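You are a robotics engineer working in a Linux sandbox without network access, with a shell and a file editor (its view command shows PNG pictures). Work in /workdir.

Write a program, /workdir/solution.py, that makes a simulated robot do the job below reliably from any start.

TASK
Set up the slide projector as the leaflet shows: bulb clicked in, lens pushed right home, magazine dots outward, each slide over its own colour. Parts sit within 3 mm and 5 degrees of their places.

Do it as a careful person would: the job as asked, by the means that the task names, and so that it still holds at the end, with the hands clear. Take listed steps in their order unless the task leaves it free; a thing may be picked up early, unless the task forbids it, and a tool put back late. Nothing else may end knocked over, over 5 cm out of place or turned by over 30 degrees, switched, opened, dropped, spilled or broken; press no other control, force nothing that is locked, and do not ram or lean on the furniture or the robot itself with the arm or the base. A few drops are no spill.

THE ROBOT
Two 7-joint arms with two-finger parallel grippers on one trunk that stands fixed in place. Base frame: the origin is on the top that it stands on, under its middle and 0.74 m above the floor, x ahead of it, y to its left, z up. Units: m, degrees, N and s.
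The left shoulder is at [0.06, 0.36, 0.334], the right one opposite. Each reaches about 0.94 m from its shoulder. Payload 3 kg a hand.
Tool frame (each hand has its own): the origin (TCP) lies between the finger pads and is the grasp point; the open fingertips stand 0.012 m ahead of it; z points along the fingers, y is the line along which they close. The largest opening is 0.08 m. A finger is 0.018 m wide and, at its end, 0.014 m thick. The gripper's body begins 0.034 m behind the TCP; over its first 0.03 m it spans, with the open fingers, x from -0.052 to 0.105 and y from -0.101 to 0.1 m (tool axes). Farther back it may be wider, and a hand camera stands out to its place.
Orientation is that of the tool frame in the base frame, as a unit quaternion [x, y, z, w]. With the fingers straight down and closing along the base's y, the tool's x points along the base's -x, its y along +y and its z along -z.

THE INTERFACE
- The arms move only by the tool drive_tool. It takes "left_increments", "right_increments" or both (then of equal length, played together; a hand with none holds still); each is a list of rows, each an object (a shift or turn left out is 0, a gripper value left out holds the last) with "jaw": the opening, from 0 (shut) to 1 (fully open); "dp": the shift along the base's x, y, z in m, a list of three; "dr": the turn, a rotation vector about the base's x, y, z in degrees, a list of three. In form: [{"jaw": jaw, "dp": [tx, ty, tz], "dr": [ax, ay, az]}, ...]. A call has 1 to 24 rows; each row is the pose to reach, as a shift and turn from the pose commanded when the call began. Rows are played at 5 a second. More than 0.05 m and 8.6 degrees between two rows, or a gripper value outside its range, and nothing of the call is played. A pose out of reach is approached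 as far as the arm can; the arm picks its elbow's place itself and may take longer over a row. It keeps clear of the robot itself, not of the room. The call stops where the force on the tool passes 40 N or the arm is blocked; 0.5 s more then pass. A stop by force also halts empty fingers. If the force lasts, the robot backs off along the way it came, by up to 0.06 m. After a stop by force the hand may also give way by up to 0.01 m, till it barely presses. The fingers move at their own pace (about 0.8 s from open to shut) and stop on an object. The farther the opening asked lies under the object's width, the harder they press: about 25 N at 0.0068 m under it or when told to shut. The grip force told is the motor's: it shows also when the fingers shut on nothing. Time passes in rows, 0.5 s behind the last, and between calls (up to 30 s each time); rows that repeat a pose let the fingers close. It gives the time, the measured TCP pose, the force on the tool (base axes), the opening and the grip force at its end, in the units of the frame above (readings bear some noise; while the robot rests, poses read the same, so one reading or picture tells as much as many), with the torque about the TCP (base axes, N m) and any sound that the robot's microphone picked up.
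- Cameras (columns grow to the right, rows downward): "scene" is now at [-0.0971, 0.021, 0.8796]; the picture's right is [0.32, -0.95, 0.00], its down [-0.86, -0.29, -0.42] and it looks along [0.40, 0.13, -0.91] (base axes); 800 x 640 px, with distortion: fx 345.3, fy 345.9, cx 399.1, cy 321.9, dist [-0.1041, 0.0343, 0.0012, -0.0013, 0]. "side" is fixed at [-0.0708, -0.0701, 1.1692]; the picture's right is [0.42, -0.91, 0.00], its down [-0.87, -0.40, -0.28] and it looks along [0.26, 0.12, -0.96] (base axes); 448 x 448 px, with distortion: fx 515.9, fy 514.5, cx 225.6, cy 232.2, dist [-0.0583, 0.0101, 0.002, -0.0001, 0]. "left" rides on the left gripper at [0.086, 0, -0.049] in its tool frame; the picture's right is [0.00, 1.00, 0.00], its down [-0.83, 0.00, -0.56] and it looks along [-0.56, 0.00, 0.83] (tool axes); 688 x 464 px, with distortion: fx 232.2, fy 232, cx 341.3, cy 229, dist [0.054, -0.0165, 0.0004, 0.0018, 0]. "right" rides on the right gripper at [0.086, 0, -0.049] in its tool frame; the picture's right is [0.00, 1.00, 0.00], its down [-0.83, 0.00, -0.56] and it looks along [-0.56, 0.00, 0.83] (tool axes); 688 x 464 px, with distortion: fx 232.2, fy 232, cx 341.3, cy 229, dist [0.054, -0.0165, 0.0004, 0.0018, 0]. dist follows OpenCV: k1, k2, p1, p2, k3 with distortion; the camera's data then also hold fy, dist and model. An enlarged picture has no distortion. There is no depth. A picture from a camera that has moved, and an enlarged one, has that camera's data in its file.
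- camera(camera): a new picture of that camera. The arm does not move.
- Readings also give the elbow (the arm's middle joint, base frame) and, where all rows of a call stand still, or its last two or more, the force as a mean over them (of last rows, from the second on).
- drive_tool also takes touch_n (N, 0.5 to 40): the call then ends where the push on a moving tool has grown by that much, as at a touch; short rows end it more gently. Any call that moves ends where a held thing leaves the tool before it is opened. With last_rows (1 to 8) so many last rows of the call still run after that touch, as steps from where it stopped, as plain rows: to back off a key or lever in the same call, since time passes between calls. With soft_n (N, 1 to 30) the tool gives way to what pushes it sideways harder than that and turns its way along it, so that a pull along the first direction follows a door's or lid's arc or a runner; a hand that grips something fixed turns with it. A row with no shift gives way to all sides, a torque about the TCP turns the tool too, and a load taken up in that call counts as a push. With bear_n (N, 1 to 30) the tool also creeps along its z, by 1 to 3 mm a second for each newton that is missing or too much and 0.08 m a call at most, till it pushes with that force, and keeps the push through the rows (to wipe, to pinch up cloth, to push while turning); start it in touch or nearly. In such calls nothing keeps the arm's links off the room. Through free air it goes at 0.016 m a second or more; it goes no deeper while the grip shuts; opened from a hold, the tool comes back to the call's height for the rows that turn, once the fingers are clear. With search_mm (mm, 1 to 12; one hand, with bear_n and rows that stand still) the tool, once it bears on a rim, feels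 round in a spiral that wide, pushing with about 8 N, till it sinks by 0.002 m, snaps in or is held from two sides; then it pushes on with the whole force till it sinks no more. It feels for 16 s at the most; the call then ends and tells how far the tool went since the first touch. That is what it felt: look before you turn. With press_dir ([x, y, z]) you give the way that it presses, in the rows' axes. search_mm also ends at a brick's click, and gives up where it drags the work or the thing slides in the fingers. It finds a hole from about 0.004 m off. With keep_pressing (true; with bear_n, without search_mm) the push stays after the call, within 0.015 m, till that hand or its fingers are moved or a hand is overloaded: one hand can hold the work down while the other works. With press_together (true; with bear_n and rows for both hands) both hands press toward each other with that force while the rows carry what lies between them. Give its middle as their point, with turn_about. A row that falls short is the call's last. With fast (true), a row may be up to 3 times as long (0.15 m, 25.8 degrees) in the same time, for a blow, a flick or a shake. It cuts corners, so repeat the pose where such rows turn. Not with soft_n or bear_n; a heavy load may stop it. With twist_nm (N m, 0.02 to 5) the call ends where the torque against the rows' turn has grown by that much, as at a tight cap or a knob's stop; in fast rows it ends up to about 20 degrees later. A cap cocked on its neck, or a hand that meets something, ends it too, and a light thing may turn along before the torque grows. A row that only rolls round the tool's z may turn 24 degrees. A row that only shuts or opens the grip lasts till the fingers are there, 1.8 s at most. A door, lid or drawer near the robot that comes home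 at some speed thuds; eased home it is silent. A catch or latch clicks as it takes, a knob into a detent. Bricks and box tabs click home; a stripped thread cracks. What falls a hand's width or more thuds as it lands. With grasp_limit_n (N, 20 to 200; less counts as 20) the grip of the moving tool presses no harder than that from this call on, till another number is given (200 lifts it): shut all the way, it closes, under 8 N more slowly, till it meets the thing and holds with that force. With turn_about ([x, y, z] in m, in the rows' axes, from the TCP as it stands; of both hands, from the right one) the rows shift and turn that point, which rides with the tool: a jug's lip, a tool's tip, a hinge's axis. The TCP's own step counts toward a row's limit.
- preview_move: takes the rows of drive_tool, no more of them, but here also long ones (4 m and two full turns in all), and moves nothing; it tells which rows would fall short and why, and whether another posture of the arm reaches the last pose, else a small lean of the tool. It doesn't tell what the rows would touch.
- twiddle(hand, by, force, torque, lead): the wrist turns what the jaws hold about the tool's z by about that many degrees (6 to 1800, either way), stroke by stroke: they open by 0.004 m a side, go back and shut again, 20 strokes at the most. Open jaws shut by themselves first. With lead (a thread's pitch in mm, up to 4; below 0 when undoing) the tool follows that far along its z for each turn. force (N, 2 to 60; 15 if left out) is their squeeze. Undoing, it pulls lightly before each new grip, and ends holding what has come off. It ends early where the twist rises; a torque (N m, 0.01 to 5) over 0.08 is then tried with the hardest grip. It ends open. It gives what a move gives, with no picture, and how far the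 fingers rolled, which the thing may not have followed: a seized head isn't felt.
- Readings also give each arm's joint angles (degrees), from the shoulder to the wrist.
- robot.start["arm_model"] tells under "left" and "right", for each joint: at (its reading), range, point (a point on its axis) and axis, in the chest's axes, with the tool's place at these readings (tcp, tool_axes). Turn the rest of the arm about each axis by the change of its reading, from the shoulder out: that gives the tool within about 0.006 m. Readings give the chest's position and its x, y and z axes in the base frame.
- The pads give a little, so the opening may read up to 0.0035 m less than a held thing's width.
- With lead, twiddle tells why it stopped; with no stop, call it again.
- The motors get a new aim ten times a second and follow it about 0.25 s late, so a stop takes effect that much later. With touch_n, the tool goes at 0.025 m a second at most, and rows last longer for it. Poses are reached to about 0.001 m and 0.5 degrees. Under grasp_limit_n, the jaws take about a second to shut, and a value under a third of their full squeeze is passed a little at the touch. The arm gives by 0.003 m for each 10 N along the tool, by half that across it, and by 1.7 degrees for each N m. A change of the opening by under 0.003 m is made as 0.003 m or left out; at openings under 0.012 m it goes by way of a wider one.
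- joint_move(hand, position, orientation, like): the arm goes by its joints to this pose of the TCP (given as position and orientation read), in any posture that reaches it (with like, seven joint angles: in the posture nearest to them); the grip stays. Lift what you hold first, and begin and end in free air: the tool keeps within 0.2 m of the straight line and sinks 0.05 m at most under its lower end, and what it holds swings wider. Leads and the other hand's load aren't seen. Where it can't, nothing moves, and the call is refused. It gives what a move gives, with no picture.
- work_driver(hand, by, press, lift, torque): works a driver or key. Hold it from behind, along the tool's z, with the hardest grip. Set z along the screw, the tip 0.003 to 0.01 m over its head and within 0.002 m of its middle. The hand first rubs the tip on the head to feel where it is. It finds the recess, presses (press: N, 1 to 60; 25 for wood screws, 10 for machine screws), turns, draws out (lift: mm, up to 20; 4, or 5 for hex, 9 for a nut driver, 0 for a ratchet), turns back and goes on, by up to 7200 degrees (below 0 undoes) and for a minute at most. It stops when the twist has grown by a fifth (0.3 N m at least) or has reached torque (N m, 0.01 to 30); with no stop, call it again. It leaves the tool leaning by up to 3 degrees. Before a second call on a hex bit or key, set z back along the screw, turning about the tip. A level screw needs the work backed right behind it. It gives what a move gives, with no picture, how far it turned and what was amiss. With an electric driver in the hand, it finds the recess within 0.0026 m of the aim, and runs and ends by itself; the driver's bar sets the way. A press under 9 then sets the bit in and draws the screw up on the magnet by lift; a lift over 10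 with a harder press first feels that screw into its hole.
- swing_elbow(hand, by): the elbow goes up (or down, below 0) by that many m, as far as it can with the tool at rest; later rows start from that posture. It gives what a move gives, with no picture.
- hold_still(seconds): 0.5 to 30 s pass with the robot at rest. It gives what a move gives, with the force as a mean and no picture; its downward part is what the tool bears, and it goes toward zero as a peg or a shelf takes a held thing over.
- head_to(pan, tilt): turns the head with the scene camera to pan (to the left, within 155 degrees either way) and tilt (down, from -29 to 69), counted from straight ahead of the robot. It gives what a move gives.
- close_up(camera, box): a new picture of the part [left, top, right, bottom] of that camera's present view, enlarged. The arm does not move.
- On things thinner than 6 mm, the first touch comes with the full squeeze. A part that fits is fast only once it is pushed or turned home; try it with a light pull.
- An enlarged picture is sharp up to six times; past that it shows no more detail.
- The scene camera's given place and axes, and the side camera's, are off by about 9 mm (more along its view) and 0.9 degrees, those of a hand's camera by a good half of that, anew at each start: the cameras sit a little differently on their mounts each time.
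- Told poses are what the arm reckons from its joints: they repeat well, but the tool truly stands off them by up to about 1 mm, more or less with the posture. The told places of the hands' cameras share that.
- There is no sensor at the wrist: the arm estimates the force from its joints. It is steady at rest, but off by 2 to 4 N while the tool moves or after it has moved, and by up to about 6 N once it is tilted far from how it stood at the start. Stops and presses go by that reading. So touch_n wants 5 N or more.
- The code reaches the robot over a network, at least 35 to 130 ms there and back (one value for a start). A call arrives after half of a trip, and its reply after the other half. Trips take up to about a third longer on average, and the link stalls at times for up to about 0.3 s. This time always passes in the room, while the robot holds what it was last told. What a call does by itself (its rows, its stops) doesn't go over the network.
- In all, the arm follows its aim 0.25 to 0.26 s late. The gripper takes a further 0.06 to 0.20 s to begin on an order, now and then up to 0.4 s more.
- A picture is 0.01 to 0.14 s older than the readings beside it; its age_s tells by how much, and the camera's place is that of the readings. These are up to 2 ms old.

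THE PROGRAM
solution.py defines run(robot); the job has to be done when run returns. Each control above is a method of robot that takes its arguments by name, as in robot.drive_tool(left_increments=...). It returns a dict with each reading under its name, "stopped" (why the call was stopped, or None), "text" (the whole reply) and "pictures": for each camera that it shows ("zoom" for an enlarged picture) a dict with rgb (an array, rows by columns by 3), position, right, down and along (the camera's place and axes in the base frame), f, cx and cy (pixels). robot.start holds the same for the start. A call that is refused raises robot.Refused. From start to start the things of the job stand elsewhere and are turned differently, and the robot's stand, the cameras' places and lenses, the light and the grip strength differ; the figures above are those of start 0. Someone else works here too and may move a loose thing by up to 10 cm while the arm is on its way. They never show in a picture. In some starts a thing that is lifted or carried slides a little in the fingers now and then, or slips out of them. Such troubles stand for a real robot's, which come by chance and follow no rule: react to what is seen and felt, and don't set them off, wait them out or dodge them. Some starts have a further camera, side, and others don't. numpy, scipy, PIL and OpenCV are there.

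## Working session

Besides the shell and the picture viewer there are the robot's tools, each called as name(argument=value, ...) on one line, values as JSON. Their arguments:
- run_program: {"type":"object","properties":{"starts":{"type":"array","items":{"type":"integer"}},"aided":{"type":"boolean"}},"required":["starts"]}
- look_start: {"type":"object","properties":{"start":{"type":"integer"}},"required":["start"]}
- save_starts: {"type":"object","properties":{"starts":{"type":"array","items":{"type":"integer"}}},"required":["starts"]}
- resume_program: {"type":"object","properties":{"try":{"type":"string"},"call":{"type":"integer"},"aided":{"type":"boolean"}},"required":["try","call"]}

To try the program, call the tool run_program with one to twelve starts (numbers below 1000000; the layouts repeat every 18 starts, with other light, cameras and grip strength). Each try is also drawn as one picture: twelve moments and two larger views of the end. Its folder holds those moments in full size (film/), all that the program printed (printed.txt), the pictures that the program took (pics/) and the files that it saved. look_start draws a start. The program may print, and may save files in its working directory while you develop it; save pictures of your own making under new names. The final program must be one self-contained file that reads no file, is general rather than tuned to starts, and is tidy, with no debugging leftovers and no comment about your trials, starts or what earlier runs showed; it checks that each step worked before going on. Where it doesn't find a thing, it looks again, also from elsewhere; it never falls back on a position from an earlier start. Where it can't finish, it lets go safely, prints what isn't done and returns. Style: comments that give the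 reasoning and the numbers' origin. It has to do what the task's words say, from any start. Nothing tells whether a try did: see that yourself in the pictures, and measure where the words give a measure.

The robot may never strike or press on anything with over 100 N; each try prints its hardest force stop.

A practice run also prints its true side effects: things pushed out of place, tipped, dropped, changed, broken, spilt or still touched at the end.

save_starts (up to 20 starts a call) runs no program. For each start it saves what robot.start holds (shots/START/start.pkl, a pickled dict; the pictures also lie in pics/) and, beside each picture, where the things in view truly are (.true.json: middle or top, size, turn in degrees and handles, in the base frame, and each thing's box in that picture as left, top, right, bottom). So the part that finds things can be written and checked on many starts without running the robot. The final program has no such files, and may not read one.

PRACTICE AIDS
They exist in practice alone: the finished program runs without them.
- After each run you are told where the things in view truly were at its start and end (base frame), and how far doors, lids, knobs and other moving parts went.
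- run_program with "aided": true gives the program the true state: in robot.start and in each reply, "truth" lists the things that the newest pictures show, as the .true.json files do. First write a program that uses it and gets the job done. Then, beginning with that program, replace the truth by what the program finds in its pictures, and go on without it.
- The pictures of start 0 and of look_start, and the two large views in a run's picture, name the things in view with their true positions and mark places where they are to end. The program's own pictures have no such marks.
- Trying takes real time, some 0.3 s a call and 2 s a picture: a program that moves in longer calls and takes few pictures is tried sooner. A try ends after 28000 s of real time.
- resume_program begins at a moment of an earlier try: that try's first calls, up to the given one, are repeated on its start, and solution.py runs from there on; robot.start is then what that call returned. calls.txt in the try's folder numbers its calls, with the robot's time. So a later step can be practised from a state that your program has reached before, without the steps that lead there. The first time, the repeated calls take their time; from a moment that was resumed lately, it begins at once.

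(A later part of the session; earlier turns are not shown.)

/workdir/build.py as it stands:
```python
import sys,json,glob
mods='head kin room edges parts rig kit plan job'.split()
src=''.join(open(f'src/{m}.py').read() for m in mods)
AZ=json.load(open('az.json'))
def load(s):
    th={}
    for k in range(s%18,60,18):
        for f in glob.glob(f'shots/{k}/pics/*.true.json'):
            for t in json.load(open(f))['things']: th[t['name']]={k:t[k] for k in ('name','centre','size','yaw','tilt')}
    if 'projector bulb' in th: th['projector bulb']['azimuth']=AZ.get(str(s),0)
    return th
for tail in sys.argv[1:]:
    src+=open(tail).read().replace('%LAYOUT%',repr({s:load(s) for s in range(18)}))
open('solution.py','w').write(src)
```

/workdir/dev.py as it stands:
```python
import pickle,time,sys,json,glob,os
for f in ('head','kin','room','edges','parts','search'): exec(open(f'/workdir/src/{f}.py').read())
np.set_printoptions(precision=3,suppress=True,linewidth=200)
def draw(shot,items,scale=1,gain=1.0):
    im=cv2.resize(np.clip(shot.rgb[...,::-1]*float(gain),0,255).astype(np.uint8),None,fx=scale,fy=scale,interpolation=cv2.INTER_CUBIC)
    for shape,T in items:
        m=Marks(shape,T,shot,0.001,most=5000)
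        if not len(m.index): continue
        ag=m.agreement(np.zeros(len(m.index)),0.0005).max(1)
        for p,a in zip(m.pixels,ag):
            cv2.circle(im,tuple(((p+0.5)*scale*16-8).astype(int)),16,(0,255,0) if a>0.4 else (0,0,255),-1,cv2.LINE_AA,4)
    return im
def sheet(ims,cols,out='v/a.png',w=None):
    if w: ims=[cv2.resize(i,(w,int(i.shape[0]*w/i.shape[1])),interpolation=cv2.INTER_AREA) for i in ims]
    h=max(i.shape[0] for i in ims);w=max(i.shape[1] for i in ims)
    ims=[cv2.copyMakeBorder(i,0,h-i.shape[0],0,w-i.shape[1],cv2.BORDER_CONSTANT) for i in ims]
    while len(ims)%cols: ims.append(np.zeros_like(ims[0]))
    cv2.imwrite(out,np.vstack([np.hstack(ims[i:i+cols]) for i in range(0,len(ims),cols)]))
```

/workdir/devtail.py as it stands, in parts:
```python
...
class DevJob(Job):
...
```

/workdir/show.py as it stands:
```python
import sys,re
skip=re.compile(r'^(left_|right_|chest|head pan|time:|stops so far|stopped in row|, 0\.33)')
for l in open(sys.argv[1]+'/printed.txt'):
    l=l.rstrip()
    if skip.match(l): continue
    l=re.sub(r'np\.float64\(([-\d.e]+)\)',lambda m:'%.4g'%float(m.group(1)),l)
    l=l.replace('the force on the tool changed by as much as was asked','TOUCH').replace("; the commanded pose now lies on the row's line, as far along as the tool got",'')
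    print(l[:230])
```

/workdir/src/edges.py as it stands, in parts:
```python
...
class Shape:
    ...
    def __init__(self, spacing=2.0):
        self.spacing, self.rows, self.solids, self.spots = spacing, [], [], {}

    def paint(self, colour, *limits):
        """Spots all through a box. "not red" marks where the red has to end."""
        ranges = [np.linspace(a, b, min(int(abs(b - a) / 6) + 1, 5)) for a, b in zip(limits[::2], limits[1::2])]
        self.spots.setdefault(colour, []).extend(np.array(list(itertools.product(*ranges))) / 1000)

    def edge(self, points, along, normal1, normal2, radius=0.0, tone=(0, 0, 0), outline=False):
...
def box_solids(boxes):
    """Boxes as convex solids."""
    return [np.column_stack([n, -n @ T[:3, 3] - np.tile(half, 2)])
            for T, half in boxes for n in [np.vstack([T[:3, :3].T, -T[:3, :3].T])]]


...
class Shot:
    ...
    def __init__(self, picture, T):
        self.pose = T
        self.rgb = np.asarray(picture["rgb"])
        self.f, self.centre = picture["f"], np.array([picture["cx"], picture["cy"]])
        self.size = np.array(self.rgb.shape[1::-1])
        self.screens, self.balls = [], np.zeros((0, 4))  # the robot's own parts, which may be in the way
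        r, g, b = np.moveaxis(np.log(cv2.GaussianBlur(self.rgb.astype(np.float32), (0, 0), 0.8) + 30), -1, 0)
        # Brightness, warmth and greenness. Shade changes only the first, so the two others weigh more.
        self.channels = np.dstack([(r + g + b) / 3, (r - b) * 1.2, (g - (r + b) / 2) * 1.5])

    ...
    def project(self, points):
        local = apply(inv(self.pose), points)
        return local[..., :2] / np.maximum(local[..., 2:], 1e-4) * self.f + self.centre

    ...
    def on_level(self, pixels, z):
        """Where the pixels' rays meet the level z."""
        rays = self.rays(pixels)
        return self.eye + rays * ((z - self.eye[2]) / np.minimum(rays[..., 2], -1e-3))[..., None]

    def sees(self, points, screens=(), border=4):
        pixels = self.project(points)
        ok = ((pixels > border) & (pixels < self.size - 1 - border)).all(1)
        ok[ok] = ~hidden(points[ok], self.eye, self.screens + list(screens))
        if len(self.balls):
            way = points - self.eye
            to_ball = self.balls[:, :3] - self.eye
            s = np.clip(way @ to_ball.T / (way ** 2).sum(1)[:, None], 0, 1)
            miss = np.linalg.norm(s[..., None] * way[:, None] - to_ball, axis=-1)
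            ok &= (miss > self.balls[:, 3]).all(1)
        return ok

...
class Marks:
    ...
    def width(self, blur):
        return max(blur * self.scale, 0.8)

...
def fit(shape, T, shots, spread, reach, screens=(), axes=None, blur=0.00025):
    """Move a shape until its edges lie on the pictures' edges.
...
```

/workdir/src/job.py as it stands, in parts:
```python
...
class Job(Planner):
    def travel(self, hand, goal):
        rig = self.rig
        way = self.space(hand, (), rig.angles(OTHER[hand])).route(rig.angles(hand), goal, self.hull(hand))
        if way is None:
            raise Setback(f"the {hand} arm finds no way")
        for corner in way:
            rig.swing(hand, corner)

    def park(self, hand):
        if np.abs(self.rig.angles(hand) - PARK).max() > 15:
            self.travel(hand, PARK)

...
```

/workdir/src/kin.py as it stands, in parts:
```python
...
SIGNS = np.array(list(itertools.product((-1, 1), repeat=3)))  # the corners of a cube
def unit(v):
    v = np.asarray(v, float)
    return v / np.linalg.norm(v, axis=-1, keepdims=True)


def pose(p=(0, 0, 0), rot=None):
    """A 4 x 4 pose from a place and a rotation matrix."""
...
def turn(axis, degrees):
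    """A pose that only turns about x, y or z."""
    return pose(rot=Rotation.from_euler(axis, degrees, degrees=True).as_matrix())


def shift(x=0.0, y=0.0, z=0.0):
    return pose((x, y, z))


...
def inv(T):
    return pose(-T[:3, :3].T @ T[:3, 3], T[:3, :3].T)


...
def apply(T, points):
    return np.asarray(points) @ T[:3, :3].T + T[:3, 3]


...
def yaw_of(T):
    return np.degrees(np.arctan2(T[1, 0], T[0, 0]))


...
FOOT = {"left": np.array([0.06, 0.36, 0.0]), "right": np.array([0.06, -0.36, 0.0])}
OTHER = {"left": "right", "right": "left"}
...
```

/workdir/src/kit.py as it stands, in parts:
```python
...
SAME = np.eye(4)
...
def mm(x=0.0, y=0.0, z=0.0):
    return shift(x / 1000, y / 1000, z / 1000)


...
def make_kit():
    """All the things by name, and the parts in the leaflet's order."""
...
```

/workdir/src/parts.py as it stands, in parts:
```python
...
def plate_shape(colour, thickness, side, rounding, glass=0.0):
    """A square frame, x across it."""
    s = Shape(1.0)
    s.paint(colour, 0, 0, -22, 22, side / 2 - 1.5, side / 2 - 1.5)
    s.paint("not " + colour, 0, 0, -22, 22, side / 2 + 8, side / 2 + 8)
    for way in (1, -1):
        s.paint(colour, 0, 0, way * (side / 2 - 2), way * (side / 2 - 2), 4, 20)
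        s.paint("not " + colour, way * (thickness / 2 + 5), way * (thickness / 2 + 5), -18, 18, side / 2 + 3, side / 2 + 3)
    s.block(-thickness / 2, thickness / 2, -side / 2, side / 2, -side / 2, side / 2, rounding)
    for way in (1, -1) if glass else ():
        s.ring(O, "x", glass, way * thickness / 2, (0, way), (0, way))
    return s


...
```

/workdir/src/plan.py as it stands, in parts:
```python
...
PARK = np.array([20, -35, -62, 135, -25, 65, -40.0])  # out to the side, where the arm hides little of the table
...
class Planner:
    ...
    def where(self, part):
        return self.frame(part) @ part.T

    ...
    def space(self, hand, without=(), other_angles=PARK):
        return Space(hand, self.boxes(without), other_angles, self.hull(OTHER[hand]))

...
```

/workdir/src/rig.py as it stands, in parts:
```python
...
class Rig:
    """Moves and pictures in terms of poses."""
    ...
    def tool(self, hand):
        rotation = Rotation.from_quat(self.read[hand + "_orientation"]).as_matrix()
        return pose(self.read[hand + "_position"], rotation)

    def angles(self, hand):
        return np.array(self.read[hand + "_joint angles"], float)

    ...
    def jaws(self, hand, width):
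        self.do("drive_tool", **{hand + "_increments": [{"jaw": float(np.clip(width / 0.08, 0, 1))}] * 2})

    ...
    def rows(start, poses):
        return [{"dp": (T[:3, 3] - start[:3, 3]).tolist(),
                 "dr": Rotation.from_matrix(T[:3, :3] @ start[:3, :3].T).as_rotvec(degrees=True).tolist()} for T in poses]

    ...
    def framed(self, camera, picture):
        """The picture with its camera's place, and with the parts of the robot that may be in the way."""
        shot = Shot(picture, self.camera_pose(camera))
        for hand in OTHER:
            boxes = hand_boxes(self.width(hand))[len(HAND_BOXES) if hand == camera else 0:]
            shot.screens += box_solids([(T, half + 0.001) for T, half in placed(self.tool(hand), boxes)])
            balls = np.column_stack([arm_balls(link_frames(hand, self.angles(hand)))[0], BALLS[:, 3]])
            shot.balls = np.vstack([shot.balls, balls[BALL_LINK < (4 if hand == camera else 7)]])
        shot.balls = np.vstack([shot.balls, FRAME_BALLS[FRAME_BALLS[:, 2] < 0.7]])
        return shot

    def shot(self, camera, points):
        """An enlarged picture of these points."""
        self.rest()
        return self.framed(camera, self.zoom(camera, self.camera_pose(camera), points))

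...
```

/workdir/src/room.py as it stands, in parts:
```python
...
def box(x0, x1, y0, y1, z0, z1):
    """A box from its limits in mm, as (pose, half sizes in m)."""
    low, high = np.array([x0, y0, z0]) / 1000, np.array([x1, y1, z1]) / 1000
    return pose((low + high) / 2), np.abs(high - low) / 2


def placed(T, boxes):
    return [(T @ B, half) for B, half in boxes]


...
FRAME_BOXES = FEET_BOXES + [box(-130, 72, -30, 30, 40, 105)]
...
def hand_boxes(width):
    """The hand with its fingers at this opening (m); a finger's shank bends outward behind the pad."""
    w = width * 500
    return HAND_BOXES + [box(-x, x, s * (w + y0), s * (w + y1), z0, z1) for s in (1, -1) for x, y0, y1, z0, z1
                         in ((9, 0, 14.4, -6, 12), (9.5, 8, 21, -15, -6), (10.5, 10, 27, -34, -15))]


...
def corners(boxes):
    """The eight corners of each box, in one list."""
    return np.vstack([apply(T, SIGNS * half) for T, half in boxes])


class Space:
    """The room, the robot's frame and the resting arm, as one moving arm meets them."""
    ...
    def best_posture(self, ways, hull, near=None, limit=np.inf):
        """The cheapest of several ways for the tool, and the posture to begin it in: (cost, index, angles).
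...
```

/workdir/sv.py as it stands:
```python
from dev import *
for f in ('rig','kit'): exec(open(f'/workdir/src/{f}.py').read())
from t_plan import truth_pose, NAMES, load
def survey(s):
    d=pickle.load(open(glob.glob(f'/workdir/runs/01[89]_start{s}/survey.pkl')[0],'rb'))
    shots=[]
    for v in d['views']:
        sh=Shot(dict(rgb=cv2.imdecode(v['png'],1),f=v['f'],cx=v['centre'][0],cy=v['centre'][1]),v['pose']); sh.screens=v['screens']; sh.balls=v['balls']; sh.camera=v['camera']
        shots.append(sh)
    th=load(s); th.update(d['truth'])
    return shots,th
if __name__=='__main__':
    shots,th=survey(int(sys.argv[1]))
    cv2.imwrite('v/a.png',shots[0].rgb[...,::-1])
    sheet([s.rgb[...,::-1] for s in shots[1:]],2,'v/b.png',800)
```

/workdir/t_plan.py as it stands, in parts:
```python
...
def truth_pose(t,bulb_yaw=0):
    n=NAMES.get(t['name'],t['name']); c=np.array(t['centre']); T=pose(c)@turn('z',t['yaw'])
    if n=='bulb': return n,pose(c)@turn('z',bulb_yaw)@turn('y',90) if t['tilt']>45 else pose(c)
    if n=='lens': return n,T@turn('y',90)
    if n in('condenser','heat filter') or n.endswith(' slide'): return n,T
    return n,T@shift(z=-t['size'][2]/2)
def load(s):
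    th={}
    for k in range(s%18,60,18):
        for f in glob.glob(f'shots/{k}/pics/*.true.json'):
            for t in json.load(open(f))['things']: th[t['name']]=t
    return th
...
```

```bash
cd /workdir && kill -- -$(cat /tmp/bash_jobs.1000/5299545a595c/pid); python3 - <<'EOF'
p='src/edges.py'; s=open(p).read()
s=s.replace('''        self.spacing, self.rows, self.solids, self.spots = spacing, [], [], {}
''','''        self.spacing, self.rows, self.solids, self.spots, self.key = spacing, [], [], {}, None
''')
s=s.replace('''        """Spots all through a box. "not red" marks where the red has to end."""
        ranges = [np.linspace(a, b, min(int(abs(b - a) / 6) + 1, 5)) for a, b in zip(limits[::2], limits[1::2])]
        self.spots.setdefault(colour, []).extend(np.array(list(itertools.product(*ranges))) / 1000)
''','''        """Spots all through a box; "not red" marks where the red has to end. The first box is what to look for."""
        ranges = [np.linspace(a, b, min(int(abs(b - a) / 6) + 1, 5)) for a, b in zip(limits[::2], limits[1::2])]
        spots = np.array(list(itertools.product(*ranges))) / 1000
        self.spots[colour] = np.vstack([self.spots.get(colour, spots[:0]), spots])
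        self.key = self.key or (colour, spots.mean(0))
''')
s=s.replace('''        self.screens, self.balls = [], np.zeros((0, 4))  # the robot's own parts, which may be in the way
''','''        self.boxes, self.balls = [], np.zeros((0, 4))  # the robot's own parts, which may be in the way
''')
s=s.replace("self.screens + list(screens)","box_solids(self.boxes) + list(screens)")
open(p,'w').write(s)
p='src/rig.py'; s=open(p).read()
s=s.replace('''            shot.screens += box_solids([(T, half + 0.001) for T, half in placed(self.tool(hand), boxes)])
''','''            shot.boxes += [(T, half + 0.001) for T, half in placed(self.tool(hand), boxes)]
''')
open(p,'w').write(s)
p='sv.py'; s=open(p).read()
s=s.replace("sh.screens=v['screens'];","sh.boxes=[tobox(p) for p in v['screens']];")
s=s.replace("def survey(s):","""def tobox(p):
    R=p[:3,:3].T; half=-(p[:3,3]+p[3:,3])/2; c=R@((p[3:,3]-p[:3,3])/2)
    return pose(c,R),half
def survey(s):""")
open(p,'w').write(s)
p='src/parts.py'; s=open(p).read()
s=s.replace('''        s.paint(colour, 0, 0, way * (side / 2 - 2), way * (side / 2 - 2), 4, 20)
''','''        s.paint(colour, 0, 0, way * (side / 2 - 2), way * (side / 2 - 2), 20 if colour == "grey" else 4, 20)
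''')
open(p,'w').write(s)
EOF
cat > src/search.py <<'EOF'


# ---------------------------------------------------------------- finding things by their colours
WOOD = np.float32([140, 98, 66])  # each picture is balanced so that the table shows this colour
# Brightness, warmth and greenness of each colour in such pictures, and how widely each of them scatters.
PAINTS = {"wood": (4.65, 0.69, 0.02, 0.35, 0.13, 0.05), "pine": (4.95, 0.64, 0.045, 0.18, 0.1, 0.05),
          "hole": (4.1, 0.65, 0.03, 0.35, 0.25, 0.08), "enamel": (4.85, 0.05, 0.04, 0.35, 0.12, 0.06),
          "black": (4.1, 0.17, 0, 0.3, 0.2, 0.06), "steel": (5.15, 0.2, 0.01, 0.55, 0.18, 0.06),
          "glass": (4.55, 0.38, 0.02, 0.45, 0.22, 0.06), "brass": (4.65, 1.2, 0.2, 0.6, 0.35, 0.12),
          "grey": (4.95, 0.26, 0.03, 0.4, 0.13, 0.06), "jade": (4.55, 0.03, 0.37, 0.4, 0.17, 0.13),
          "red": (4.35, 1.2, -0.42, 0.5, 0.35, 0.18), "white": (5.3, 0.23, 0.01, 0.35, 0.15, 0.06),
          "blue": (4.5, -0.6, -0.15, 0.5, 0.4, 0.15), "yellow": (4.8, 1.3, 0.36, 0.5, 0.4, 0.16),
          "green": (4.4, 0.22, 0.5, 0.5, 0.2, 0.18)}
BALL = unit([v for v in itertools.product((-1, 0, 1), repeat=3) if any(v)])  # points all round a unit ball


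class Colours:
    """A picture read by its colours. What the robot and the known things cover is blotted out."""

    def __init__(self, shot):
        self.shot, self.maps = shot, {}
        pixels = shot.rgb[::4, ::4].reshape(-1, 3).astype(np.float32)
        r, g, b = np.log(pixels + 5).T
        wood = (r - b > 0.45) & (r - b < 1.2) & (abs(g - (r + b) / 2) < 0.12)
        gain = WOOD / np.median(pixels[wood], 0) if wood.mean() > 0.03 else 1.15
        r, g, b = np.moveaxis(np.log(cv2.GaussianBlur(shot.rgb.astype(np.float32), (0, 0), 0.7) * gain + 12), -1, 0)
        self.channels = np.dstack([(r + g + b) / 3, r - b, g - (r + b) / 2])
        self.covered = np.zeros(shot.rgb.shape[:2], np.uint8)
        self.cover(shot.boxes)
        for *centre, radius in shot.balls:
            self.blot(centre + 1.08 * radius * BALL)

    def blot(self, points):
        if (apply(inv(self.shot.pose), points)[:, 2] > 0.01).any():
            pixels = np.clip(self.shot.project(points), -2e4, 2e4).astype(np.int32)
            cv2.fillConvexPoly(self.covered, cv2.convexHull(pixels), 1)

    def cover(self, boxes):
        for T, half in boxes:
            self.blot(apply(T, SIGNS * (half + 0.001)))

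    def likeness(self, colour):
        """A map of how well the pixels match a colour, 0 to 1."""
        if colour not in self.maps:
            middle, scatter = np.float32(PAINTS[colour]).reshape(2, 3)
            self.maps[colour] = 1 / (1 + (((self.channels - middle) / scatter) ** 2).sum(-1) ** 2 / 3)
        return self.maps[colour]

    def table(self):
        """The part of the picture that the table fills: all that lies between its wide stretches of wood."""
        wood = cv2.morphologyEx((cv2.blur(self.likeness("wood"), (9, 9)) > 0.5).astype(np.uint8), cv2.MORPH_OPEN, np.ones((35, 35)))
        _, labels, sizes, _ = cv2.connectedComponentsWithStats(wood)
        wood &= (sizes[:, 4] > 0.05 * wood.sum())[labels]
        return cv2.fillConvexPoly(wood, cv2.convexHull(cv2.findNonZero(wood)), 1) if wood.any() else wood

    def shown(self, colour, points):
        """For each row of points, how well they show a colour. Where they are covered, that counts a little."""
        column, row = np.moveaxis(np.clip(self.shot.project(points), 0, self.shot.size - 1).round().astype(int), -1, 0)
        likeness = self.likeness(colour.split()[-1])[row, column]
        if colour.startswith("not "):
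            return np.where(self.covered[row, column], np.maximum(1 - likeness, 0.7), 1 - likeness).mean(-1)
        return np.where(self.covered[row, column], 0.2 + 0.2 * likeness, likeness).mean(-1)

    def match(self, shape, stance, places):
        """How well a shape shows its colours, if it rests in this stance at these places (x, y, yaw)."""
        match = np.ones(len(places))
        for colour, spots in shape.spots.items():
            alive = match > 0.1
            x0, y0, yaw = places[alive].T[..., None]
            x, y, z = apply(stance, spots).T
            c, s = np.cos(yaw), np.sin(yaw)
            match[alive] *= self.shown(colour, np.stack([x0 + c * x - s * y, y0 + s * x + c * y, z + 0 * c], -1))
        return match

    def candidates(self, shape, stance, region, most=3):
        """The poses in this stance, and in this region of the picture, that match best: (match, pose)."""
        colour, key = shape.key[0], apply(stance, shape.key[1])
        size = np.linalg.norm(np.vstack(list(shape.spots.values())), axis=1).max()
        step, yaws = size / 12, np.radians(np.arange(0, 360, 8))
        seeds = self.shot.on_level(np.argwhere((self.likeness(colour) > 0.4) & (region > self.covered))[:, ::-1], key[2])
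        cells, index, counts = np.unique(np.round(seeds[:, :2] / step) @ [1, 1e4], return_inverse=True, return_counts=True)
        if not len(cells):
            return []
        seeds = np.column_stack([np.bincount(index, seeds[:, i]) / counts for i in (0, 1)])
        yaws, seeds = np.tile(yaws, len(seeds)), np.repeat(seeds, len(yaws), 0)
        c, s = np.cos(yaws), np.sin(yaws)
        places = np.column_stack([seeds[:, 0] - c * key[0] + s * key[1], seeds[:, 1] - s * key[0] - c * key[1], yaws])
        match = np.concatenate([self.match(shape, stance, some) for some in np.array_split(places, len(places) // 5000 + 1)])
        rng, found = np.random.default_rng(0), []
        while len(found) < most and match.max() > 0.15:
            best = places[np.argmax(match)]
            match[np.linalg.norm(places[:, :2] - best[:2], axis=1) < size / 2] = 0
            for narrow in (1, 0.6, 0.3):
                tries = best + np.vstack([O, rng.normal(size=(300, 3))]) * [step, step, 0.1] * narrow
                matches = self.match(shape, stance, tries)
                best = tries[np.argsort(-matches)[:8]].mean(0)
            found.append((matches.max(), shift(*best[:2]) @ turn("z", np.degrees(best[2])) @ stance))
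        return found
EOF
cat > t17.py <<'EOF'
from sv import *
ST=pickle.load(open('scene_true.pkl','rb'))
def moved_solids(T, solids):
    return [np.column_stack([n, planes[:, 3] - n @ T[:3, 3]]) for planes in solids for n in [planes[:, :3] @ T[:3, :3].T]]
STANCE={'bulb':mm(z=14)@turn('y',90),'lens':mm(z=26)@turn('y',90),'condenser':mm(z=30),'heat filter':mm(z=30)}
order=['leaflet','projector','cover','magazine','lens','red slide','blue slide','yellow slide','green slide','heat filter','white slide','condenser','bulb','lamp block']
for s in map(int,sys.argv[1:]):
    shots,th=survey(s); shots[0].pose=ST[s]; kit,_=make_kit()
    tr=dict(truth_pose(t) for t in th.values())
    L=[Colours(sh) for sh in shots]; R=[l.table() for l in L]
    for l in L: l.cover(FRAME_BOXES)
    screens=[]; print('==',s)
    for n in order:
        p=kit[n]; stance=STANCE.get(n,mm(z=29) if 'slide' in n else SAME); res=[]; t0=time.time()
        for k,(sh,l) in enumerate(zip(shots,L)):
            for m,T in l.candidates(p.shape,stance,R[k]):
                if m<0.3: continue
                big=n=='leaflet'
                T2,f,share=fit(p.shape,T,[sh],[.015,.015,.001,.1,.1,4] if big else [.004,.004,.003 if n=='lens' else .001,5 if n=='lens' else .5,5 if n=='lens' else .5,6],0.02 if big else 0.006,screens,blur=0.0006)
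                d=np.linalg.norm(T2[:3,3]-tr[n][:3,3])*1000 if n in tr else -1
                res.append((m*m*f,m,f,share,k,d,T2,np.linalg.norm(T[:3,3]-T2[:3,3])*1000))
        res.sort(key=lambda r:-r[0])
        good=[r for r in res if 0<=r[5]<15]; bad=[r for r in res if not 0<=r[5]<15]
        fmt=lambda r:'v%d m%.2f f%.2f s%.2f d%.0f'%(r[4],r[1],r[2],r[3],r[5])
        g0=[r for r in good if r[4]==0][:1]+[r for r in good if r[4]>0][:1]
        print('%-12s'%n,'%.1fs'%(time.time()-t0),'OK ' if good and res[0] is good[0] else '!!!',' | '.join(map(fmt,g0)),'  BAD',' | '.join(map(fmt,[r for r in bad if r[4]==0][:1]+[r for r in bad if r[4]>0][:1])), '' if not good or n in('bulb','lens') else 'yaw %.1f'%((yaw_of(good[0][6])-yaw_of(tr[n])+90)%180-90),flush=True)
        if good:
            screens+=moved_solids(good[0][6],p.shape.solids)
            for l in L: l.cover(placed(good[0][6],p.boxes))
            if n=='bulb': a=good[0][6][:3,2]; print('AZ',s%18,round(np.degrees(np.arctan2(a[1],a[0]))))
    if len(sys.argv)==2: sheet([(sh.rgb[...,::-1]*(0.35+0.65*(r>l.covered))[...,None]).astype(np.uint8) for sh,r,l in zip(shots,R,L)],2,w=900)
EOF
OMP_NUM_THREADS=1 timeout 500 python3 t17.py 38
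```

```text
== 38
leaflet      1.4s OK  v0 m0.82 f0.74 s0.81 d2 | v1 m0.75 f0.74 s0.47 d6   BAD v0 m0.56 f0.23 s0.79 d164 | v1 m0.59 f0.43 s0.44 d117 yaw -0.2
projector    4.5s OK  v0 m0.76 f0.36 s1.00 d3 | v2 m0.41 f0.58 s0.95 d3   BAD v0 m0.49 f0.13 s1.00 d23 | v2 m0.34 f0.26 s0.87 d38 yaw -0.2
cover        1.2s OK  v0 m0.96 f0.85 s1.00 d1 | v1 m0.98 f0.85 s1.00 d3   BAD v0 m0.46 f0.09 s1.00 d60 | v2 m0.35 f0.18 s1.00 d51 yaw -0.6
magazine     1.6s OK  v0 m0.83 f0.58 s1.00 d0   BAD v0 m0.53 f0.20 s1.00 d62 | v2 m0.30 f0.16 s1.00 d275 yaw 0.0
lens         1.7s OK  v0 m0.62 f0.66 s1.00 d2 | v3 m0.88 f0.71 s1.00 d1   BAD v2 m0.60 f0.20 s1.00 d22 
red slide    0.8s OK  v0 m0.68 f0.75 s1.00 d1 | v3 m0.78 f0.72 s1.00 d2   BAD v0 m0.46 f0.47 s1.00 d24 | v3 m0.48 f0.43 s1.00 d22 yaw 0.0
blue slide   0.8s OK  v0 m0.83 f0.80 s1.00 d3 | v3 m0.85 f0.87 s1.00 d2   BAD v0 m0.50 f0.44 s1.00 d22 | v3 m0.48 f0.56 s1.00 d17 yaw 0.0
yellow slide 0.7s OK  v0 m0.72 f0.69 s1.00 d2 | v3 m0.71 f0.68 s1.00 d4   BAD v0 m0.47 f0.49 s1.00 d19 | v3 m0.48 f0.52 s1.00 d21 yaw -0.9
green slide  0.9s OK  v0 m0.70 f0.73 s1.00 d1 | v3 m0.67 f0.86 s1.00 d7   BAD v0 m0.46 f0.61 s1.00 d20 | v3 m0.59 f0.61 s0.91 d460 yaw -0.2
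heat filter  1.0s OK  v0 m0.58 f0.53 s0.66 d1 | v1 m0.56 f0.53 s1.00 d3   BAD v0 m0.38 f0.17 s1.00 d22 | v3 m0.36 f0.49 s0.72 d24 yaw 1.0
white slide  0.8s OK  v0 m0.93 f0.76 s1.00 d0 | v3 m0.67 f0.77 s1.00 d2   BAD v0 m0.53 f0.54 s0.29 d450 | v2 m0.79 f0.62 s0.74 d372 yaw -0.1
condenser    1.3s !!! v3 m0.55 f0.73 s0.68 d5   BAD v0 m0.70 f0.28 s0.63 d64 | v2 m0.75 f0.62 s0.56 d395 yaw -0.3
bulb         0.3s !!!    BAD  
lamp block   6.0s OK  v0 m0.98 f0.56 s1.00 d1 | v1 m0.96 f0.85 s1.00 d2   BAD v0 m0.50 f0.19 s0.91 d39 | v1 m0.57 f0.28 s1.00 d37 yaw 89.9
```

View /workdir/v/a.png

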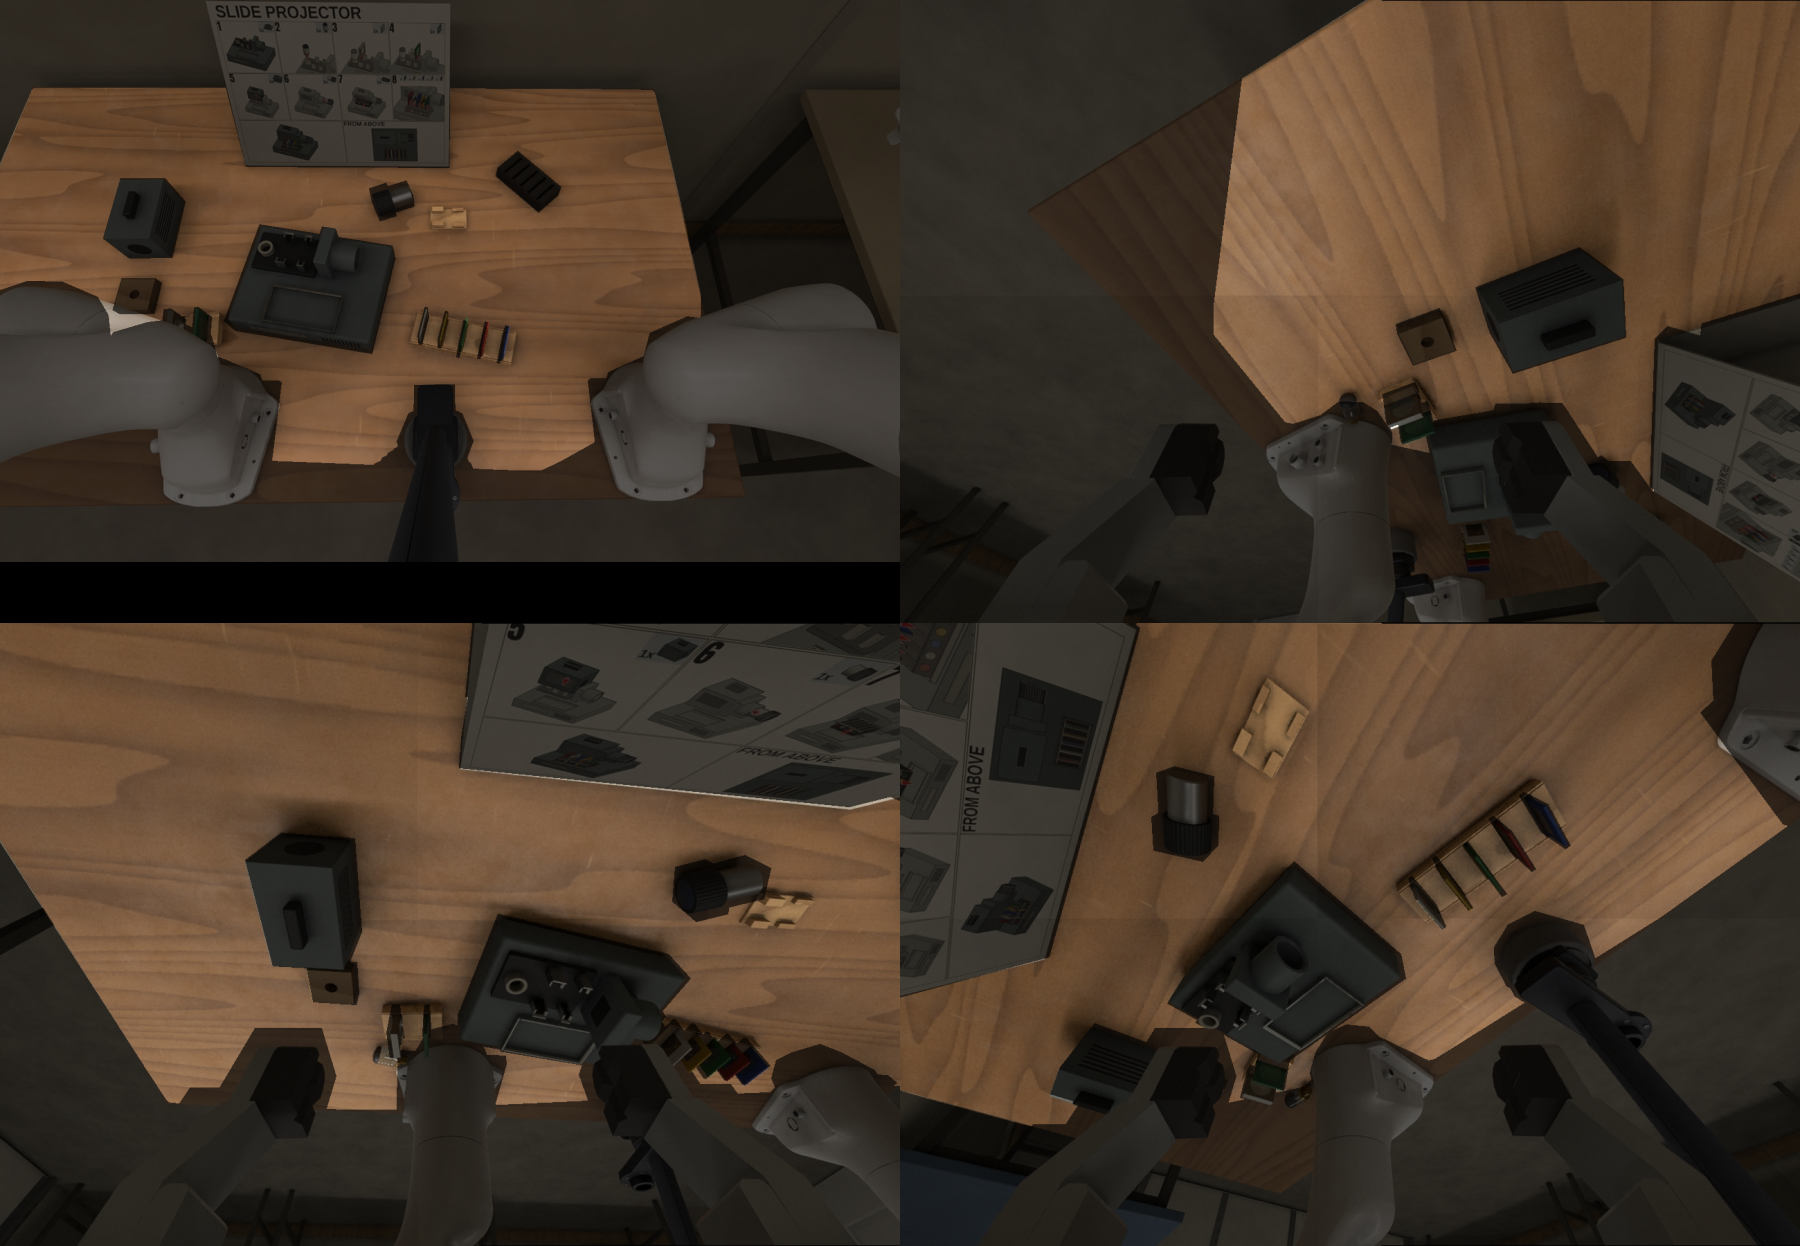

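```bash
cd /workdir && cat x6.py; ls runs; python3 show.py $(ls -d runs/017*) | head -30
```

```text
def run(robot):
    rig = Rig(robot); job = DevJob(rig)
    job.unseen = [box(420,800,-500,500,0,268), box(50,650,-700,700,0,120)]
    rng = np.random.default_rng(1); out = []
    def preview(hand, poses, tag):
        r = robot.preview_move(**{hand + '_increments': rig.rows(rig.tool(hand), poses)})
        out.append(dict(tag=tag, hand=hand, poses=poses, text=r.get(hand + ' hand would fall short'), q=rig.angles(hand), other=rig.angles(OTHER[hand]), w=rig.width(hand), wo=rig.width(OTHER[hand])))
    for hand, azs in (('right', (-110, -90, -70, -50, -30)), ('left', (-40, -10, 20, 50, 80))):
        job.park(OTHER[hand])
        for az in azs:
            d = np.array([np.cos(np.radians(az)), np.sin(np.radians(az)), 0])
            for roll in (0, 90):
                def R(lean, yaw=0): return turn('z', az + yaw) @ turn('y', 180 + lean) @ turn('z', roll)
                S = pose(FOOT['left'] + d * 0.22 + [0, 0, 0.16]) @ R(40)
                v = job.best_visit(job.space(hand), [(0, [S], None)], hand_boxes(.08))
                if not v.poses: print('no', hand, az, roll); continue
                try: job.travel(hand, v.angles)
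                except Setback as e: print(e); continue
                for w in (0.036, 0.066):
                    rig.jaws(hand, w)
                    for lean in (10, 25, 40, 55):
                        yaw = rng.uniform(-15, 15)
                        preview(hand, [pose(FOOT['left'] + d * r + [0, 0, 0.014]) @ R(lean, yaw) for r in np.arange(0.24, 0.03, -0.008)[:24]], 'foot')
    pickle.dump(out, open('prev.pkl', 'wb'))
002_start0
004_start1
005_start1
006_start1
007_start1
008_start5
009_start0
009_start13
010_start5
011_start5
012_start5
013_start5
014_start5
015_start5
016_start5
017_start13
018_start36
018_start37
018_start38
018_start39
018_start40
018_start41
018_start42
018_start43
018_start44
019_start45
019_start46
019_start47
019_start48
019_start49
019_start50
019_start51
019_start52
019_start53
no right -110 0
no right -110 90
no right -90 0
no right -90 90
no right -70 90
no right -50 90
no right -30 90
no left -40 90
no left -10 0
no left -10 90
no left 20 0
no left 20 90
no left 50 90
no left 80 90
```

```bash
cd /workdir && cat > t18.py <<'EOF'
from dev import *
P=pickle.load(open('runs/017_start13/prev.pkl','rb'))
print(len(P)); print(P[0]['text'][:900]); print(P[-1]['text'][:600])
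EOF
python3 t18.py; ls runs/01[1-6]*/*.pkl; cat t9.py
```

```text
48
row 7, 8, 9, 10, 11, 12, 13, 14, 15, 16, 17, 18, 19, 20, 21, 22, 23, 24 (row 7: the arm would meet the robot's body; short by 0.008 m and 0.0 degrees; no clear posture reaches the last pose from here)
row 19, 20, 21, 22, 23, 24 (row 19: the arm would meet the robot's body; short by 0.01 m and 0.0 degrees; no clear posture reaches the last pose from here)
runs/012_start5/prev.pkl
runs/013_start5/prev.pkl
runs/016_start5/f001_lens.pkl
from dev import *
eye=np.array([-0.1,0,0.88]); x,y=np.meshgrid(np.arange(0.1,0.62,0.02),np.arange(0.1,0.64,0.02)); P=np.stack([x,y,0*x+.02],-1).reshape(-1,3)
w=np.where(P[:,0]>0.17,1,0.4)
def hid(q):
    F=link_frames('left',q); B=np.vstack([arm_balls(F)[0],apply(F[0,7],[[0,.07,-.08],[0,-.07,-.08],[.07,0,-.06],[0,0,0]])]); r=np.r_[BALLS[:,3],[.05]*4]
    way=P-eye; tb=B-eye; s=np.clip(way@tb.T/(way**2).sum(1)[:,None],0,1)
    return ((np.linalg.norm(s[...,None]*way[:,None]-tb,axis=-1)<r).any(1)*w).sum()/w.sum()
res=[]
for q1 in range(-30,50,10):
  for q2 in range(-50,11,10):
    for q3 in range(-100,-20,10):
        q=np.array([q1,q2,q3,135,0,60,-45.]); T=tool_pose('left',q)
        if T[1,3]>0.55 and T[1,3]<0.8 and T[2,3]>0.3: res.append((hid(q),q[:3],T[:3,3]))
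for r in sorted(res,key=lambda r:r[0])[:12]: print(r)
print(hid(np.array([-65,-15,0,135,0,60,-45.])))
for q in ([0,-30,-50,135,0,60,-45.],[10,-30,-60,135,0,60,-45.],[0,-20,-50,135,0,60,-45.]):
    T=tool_pose('left',np.array(q)); T[:3,:3]=(turn('z',50)@turn('y',180)@turn('z',45))[:3,:3]; T[2,3]=0.36
    a=follow('left',q,T)[0]; print(a,hid(a),T[:3,3],strain(a))
```

```bash
cd /workdir && sed -i "s/edges parts rig/edges parts search rig/" build.py && cat > x8.py <<'EOF'
def run(robot):
    rig = Rig(robot); job = DevJob(rig)
    job.unseen = [box(500,800,-500,500,0,268), box(130,650,-700,700,0,100)]
    rng = np.random.default_rng(1); out = []
    def preview(hand, poses, tag):
        r = robot.preview_move(**{hand + '_increments': rig.rows(rig.tool(hand), poses)})
        out.append(dict(tag=tag, hand=hand, poses=poses, text=r.get(hand + ' hand would fall short'), q=rig.angles(hand), other=rig.angles(OTHER[hand]), w=rig.width(hand)))
    for hand, azs in (('left', (-100, -80, -55, -25, 10, 45, 70, 90, 110)), ('right', (-90, -70, -45))):
        job.park(OTHER[hand])
        for az in azs:
            d = np.array([np.cos(np.radians(az)), np.sin(np.radians(az)), 0])
            for flip in (0, 180):
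                def R(lean, yaw=0, tilt=0): return turn('z', az + yaw) @ turn('y', 180 + lean) @ turn('x', tilt) @ turn('z', flip)
                mean = 45 if flip else 20
                S = pose(FOOT['left'] + d * 0.17 + [0, 0, 0.16]) @ R(mean)
                sp = job.space(hand)
                cost, i, q = Space(hand, [], PARK, hand_boxes(.08)).best_posture([(0, [S, shift(*d*-.04, ) @ shift(z=-0.146) @ S])], hand_boxes(.04)[:1])
                if q is None: print('no', hand, az, flip); continue
                print(hand, az, flip, '%.1f' % cost, q.round())
                try: job.travel(hand, q)
                except Setback as e: print(e); continue
                for w in (0.0, 0.04, 0.07):
                    rig.jaws(hand, w)
                    for k in range(5):
                        Rk = R(mean + rng.uniform(-20, 15), rng.uniform(-15, 15), rng.uniform(-8, 8)); z = rng.uniform(0.012, 0.025)
                        preview(hand, [pose(FOOT['left'] + d * r + [0, 0, z]) @ Rk for r in np.arange(0.19, 0.0, -0.005)[:24]], (az, flip))
    pickle.dump(out, open('prev.pkl', 'wb'))
EOF
python3 build.py devtail.py x8.py
```

```text
(no output)
```

run_program(starts=[13], aided=true)

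```text
start 13: the program ran to its end; ended at 169 s after 305 calls; force stops 0; side effects: none; picture: runs/020_start13/film.png
truly, at the start (base frame, m): slide projector middle [0.258, -0.123, 0.059], turned 89.0 degrees; condenser lens middle [0.246, 0.115, 0.03], turned -109.0 degrees; heat filter middle [0.232, 0.074, 0.03], turned -109.0 degrees; lamp house cover middle [0.4, 0.178, 0.048], turned -105.0 degrees; projection lens middle [0.424, -0.145, 0.023], turned -112.0 degrees; slide magazine middle [0.487, -0.519, 0.014], turned -129.0 degrees; red slide middle [0.338, -0.412, 0.029], turned -67.0 degrees; white slide middle [0.296, -0.312, 0.029], turned -67.0 degrees; blue slide middle [0.352, -0.445, 0.029], turned -67.0 degrees; yellow slide middle [0.31, -0.346, 0.029], turned -67.0 degrees; green slide middle [0.324, -0.379, 0.029], turned -67.0 degrees; projector bulb middle [0.062, 0.238, 0.014], turned 115.0 degrees; leaflet middle [0.638, -0.074, 0.133], turned -85.0 degrees; slide rack middle [0.324, -0.379, 0.009], turned -67.0 degrees; lens cradle middle [0.425, -0.325, 0.008], turned -90.0 degrees; glass rack middle [0.239, 0.095, 0.01], turned -109.0 degrees
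truly, at the end (base frame, m): slide projector middle [0.258, -0.123, 0.059], turned 89.0 degrees; condenser lens middle [0.246, 0.115, 0.03], turned -109.0 degrees; heat filter middle [0.232, 0.074, 0.03], turned -109.0 degrees; lamp house cover middle [0.4, 0.178, 0.048], turned -105.0 degrees; projection lens middle [0.424, -0.145, 0.023], turned -112.0 degrees; slide magazine middle [0.487, -0.519, 0.014], turned -129.0 degrees; red slide middle [0.338, -0.412, 0.029], turned -67.0 degrees; white slide middle [0.296, -0.312, 0.029], turned -67.0 degrees; blue slide middle [0.352, -0.445, 0.029], turned -67.0 degrees; yellow slide middle [0.31, -0.346, 0.029], turned -67.0 degrees; green slide middle [0.324, -0.379, 0.029], turned -67.0 degrees; projector bulb middle [0.062, 0.238, 0.014], turned 115.0 degrees; lamp block middle [0.26, 0.245, 0.01], turned -90.0 degrees; glass rack middle [0.239, 0.095, 0.01], turned -109.0 degrees
no left -100 0
no left -100 180
no left -80 0
left -80 180 6.3 [ -29.   72.   94.  161.  -46.  104. -129.]
no left -55 0
left -55 180 6.2 [ -54.   72.   94.  161.  -46.  104. -129.]
no left -25 0
left -25 180 6.5 [ -84.   72.   94.  161.  -46.  104. -129.]
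no left 10 0
left 10 180 7.1 [  58.  -55.  -81.  163.  -38.   92. -140.]
no left 45 0
left 45 180 6.7 [  23.  -55.  -81.  163.  -38.   92. -140.]
no left 70 0
left 70 180 7.0 [  -6.  -42.  -74.  164.  -30.   85. -149.]
no left 90 0
left 90 180 6.6 [ -22.  -55.  -81.  163.  -38.   92. -140.]
no left 110 0
left 110 180 6.6 [ -42.  -55.  -81.  163.  -38.   92. -140.]
right -90 0 6.0 [  34.   21.   51.  136.  -52.   16. -141.]
right -90 180 10.4 [  11.   44.   72.  136. -133.   27.   97.]
right -70 0 2.6 [  19.   30.   59.  134.  -44.   19. -179.]
right -70 180 4.9 [  67.   15.   19.  131.  115.   15. -137.]
right -45 0 1.7 [ 60.  22.  17. 121.  23.  30. 102.]
right -45 180 1.6 [ 15.  40.  61. 126.  28.  17. -98.]
```

```bash
cd /workdir && sed -i 's/mean = 45 if flip else 20/mean = 20 if flip else 45/' x8.py && python3 build.py devtail.py x8.py && cat > t18.py <<'EOF'
from dev import *
import re
from scipy.optimize import minimize
P=[p for f in glob.glob('runs/02[01]_start13/prev.pkl') for p in pickle.load(open(f,'rb'))]
from collections import Counter
data=[];why=Counter()
for p in P:
    if not p['text']: why['free',p['hand'],p['tag']]+=1; continue
    m=re.search(r'\(row (\d+): ([^;]*); short by ([\d.]+) m and ([\d.]+)',p['text'])
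    if not m: print(p['text']); continue
    row,w,short,ang=int(m[1]),m[2],float(m[3]),float(m[4])
    why[w,p['hand'],row==1]+=1
    if 'body' in w and row>1 and ang<1:
        d=unit(p['poses'][0][:3,3]-p['poses'][1][:3,3]); data.append((p,shift(*d*short)@p['poses'][row-1],short))
print(why)
pickle.dump(data,open('footdata.pkl','wb'))
for p,T,short in data[::4]:
    c=corners(placed(T,hand_boxes(p['w']))).reshape(-1,8,3)
    print(p['hand'],p['tag'],p['w'],'lean %.0f'%np.degrees(np.arccos(-T[2,2])),'r %.0f'%(np.linalg.norm((T[:3,3]-FOOT['left'])[:2])*1000),'short',short)
EOF
python3 t18.py
```

```text
Counter({("the arm would meet the robot's body", 'left', False): 75, ("the arm would meet the robot's body", 'right', False): 61, ('joint 4, 7 at its end (1 is at the shoulder)', 'left', False): 44, ("the arm would meet the robot's body", 'right', True): 24, ('joint 2, 5 at its end (1 is at the shoulder)', 'right', True): 2, ('the arm would meet the other arm', 'right', False): 2, ('joint 4 at its end (1 is at the shoulder)', 'left', False): 1, ('joint 5 at its end (1 is at the shoulder)', 'right', False): 1})
left (-80, 180) 0.0 lean 43 r 113 short 0.003
left (-80, 180) 0.04 lean 59 r 94 short 0.004
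left (-80, 180) 0.0701 lean 55 r 101 short 0.006
left (-55, 180) 0.0 lean 49 r 110 short 0.005
left (-55, 180) 0.0701 lean 48 r 107 short 0.007
left (-25, 180) 0.0 lean 46 r 110 short 0.005
left (-25, 180) 0.04 lean 43 r 112 short 0.007
left (-25, 180) 0.0701 lean 43 r 112 short 0.007
left (10, 180) 0.0 lean 38 r 113 short 0.003
left (10, 180) 0.04 lean 53 r 107 short 0.007
left (45, 180) 0.0 lean 40 r 106 short 0.006
left (45, 180) 0.04 lean 58 r 86 short 0.006
left (70, 180) 0.0 lean 54 r 93 short 0.003
left (70, 180) 0.04 lean 53 r 97 short 0.007
left (90, 180) 0.0 lean 54 r 94 short 0.004
left (90, 180) 0.0701 lean 58 r 99 short 0.004
left (110, 180) 0.0 lean 49 r 104 short 0.004
left (110, 180) 0.04 lean 50 r 117 short 0.007
left (110, 180) 0.0701 lean 50 r 120 short 0.005
right (-90, 0) 0.0 lean 31 r 161 short 0.006
right (-90, 0) 0.0701 lean 19 r 183 short 0.003
right (-90, 180) 0.0 lean 33 r 123 short 0.008
right (-90, 180) 0.0701 lean 44 r 109 short 0.004
right (-70, 0) 0.0 lean 31 r 168 short 0.003
right (-70, 0) 0.04 lean 19 r 186 short 0.006
right (-70, 180) 0.0 lean 47 r 111 short 0.006
right (-70, 180) 0.04 lean 54 r 106 short 0.006
right (-70, 180) 0.04 lean 40 r 116 short 0.006
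right (-45, 0) 0.0 lean 26 r 174 short 0.004
right (-45, 0) 0.04 lean 32 r 163 short 0.003
right (-45, 0) 0.0701 lean 33 r 160 short 0.005
right (-45, 180) 0.0 lean 52 r 106 short 0.006
right (-45, 180) 0.04 lean 42 r 115 short 0.005
right (-45, 180) 0.0701 lean 49 r 107 short 0.007
```

run_program(starts=[13], aided=true)

```text
start 13: the program ran to its end; ended at 143 s after 291 calls; force stops 0; side effects: none; picture: runs/021_start13/film.png
truly, at the start (base frame, m): slide projector middle [0.258, -0.123, 0.059], turned 89.0 degrees; condenser lens middle [0.246, 0.115, 0.03], turned -109.0 degrees; heat filter middle [0.232, 0.074, 0.03], turned -109.0 degrees; lamp house cover middle [0.4, 0.178, 0.048], turned -105.0 degrees; projection lens middle [0.424, -0.145, 0.023], turned -112.0 degrees; slide magazine middle [0.487, -0.519, 0.014], turned -129.0 degrees; red slide middle [0.338, -0.412, 0.029], turned -67.0 degrees; white slide middle [0.296, -0.312, 0.029], turned -67.0 degrees; blue slide middle [0.352, -0.445, 0.029], turned -67.0 degrees; yellow slide middle [0.31, -0.346, 0.029], turned -67.0 degrees; green slide middle [0.324, -0.379, 0.029], turned -67.0 degrees; projector bulb middle [0.062, 0.238, 0.014], turned 115.0 degrees; leaflet middle [0.638, -0.074, 0.133], turned -85.0 degrees; slide rack middle [0.324, -0.379, 0.009], turned -67.0 degrees; lens cradle middle [0.425, -0.325, 0.008], turned -90.0 degrees; glass rack middle [0.239, 0.095, 0.01], turned -109.0 degrees
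truly, at the end (base frame, m): slide projector middle [0.258, -0.123, 0.059], turned 89.0 degrees; condenser lens middle [0.246, 0.115, 0.03], turned -109.0 degrees; heat filter middle [0.232, 0.074, 0.03], turned -109.0 degrees; lamp house cover middle [0.4, 0.178, 0.048], turned -105.0 degrees; projection lens middle [0.424, -0.145, 0.023], turned -112.0 degrees; slide magazine middle [0.487, -0.519, 0.014], turned -129.0 degrees; red slide middle [0.338, -0.412, 0.029], turned -67.0 degrees; white slide middle [0.296, -0.312, 0.029], turned -67.0 degrees; blue slide middle [0.352, -0.445, 0.029], turned -67.0 degrees; yellow slide middle [0.31, -0.346, 0.029], turned -67.0 degrees; green slide middle [0.324, -0.379, 0.029], turned -67.0 degrees; projector bulb middle [0.062, 0.238, 0.014], turned 115.0 degrees; lamp block middle [0.26, 0.245, 0.01], turned -90.0 degrees; glass rack middle [0.239, 0.095, 0.01], turned -109.0 degrees
no left -100 0
no left -100 180
left -80 0 6.0 [ 16. -42.  74. 164.  30.  85. -31.]
no left -80 180
left -55 0 5.7 [ -9. -42.  74. 164.  30.  85. -31.]
no left -55 180
left -25 0 5.8 [-39. -42.  74. 164.  30.  85. -31.]
no left -25 180
left 10 0 6.0 [ 54. -42. -74. 164. -30.  85.  31.]
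no left 10 180
left 45 0 5.8 [ 19. -42. -74. 164. -30.  85.  31.]
no left 45 180
left 70 0 5.8 [ -6. -42. -74. 164. -30.  85.  31.]
no left 70 180
left 90 0 5.8 [-26. -42. -74. 164. -30.  85.  31.]
no left 90 180
left 110 0 5.9 [-46. -42. -74. 164. -30.  85.  31.]
no left 110 180
right -90 0 9.8 [  16.   36.   66.  134. -136.   22.  -74.]
right -90 180 4.5 [ 20.  31.  64. 134. -68.  25.  48.]
right -70 0 4.8 [ 67.  15.  19. 131. 115.  15.  43.]
      > unlike [-9. -0.  9. -0.  1.  0. -1.]
right -70 180 1.4 [ 48.  16.  35. 137.   3.  12. -32.]
right -45 0 1.7 [ 15.  40.  61. 126.  28.  17.  82.]
right -45 180 0.9 [ 41.  26.  36. 122.   6.  28. -67.]
```

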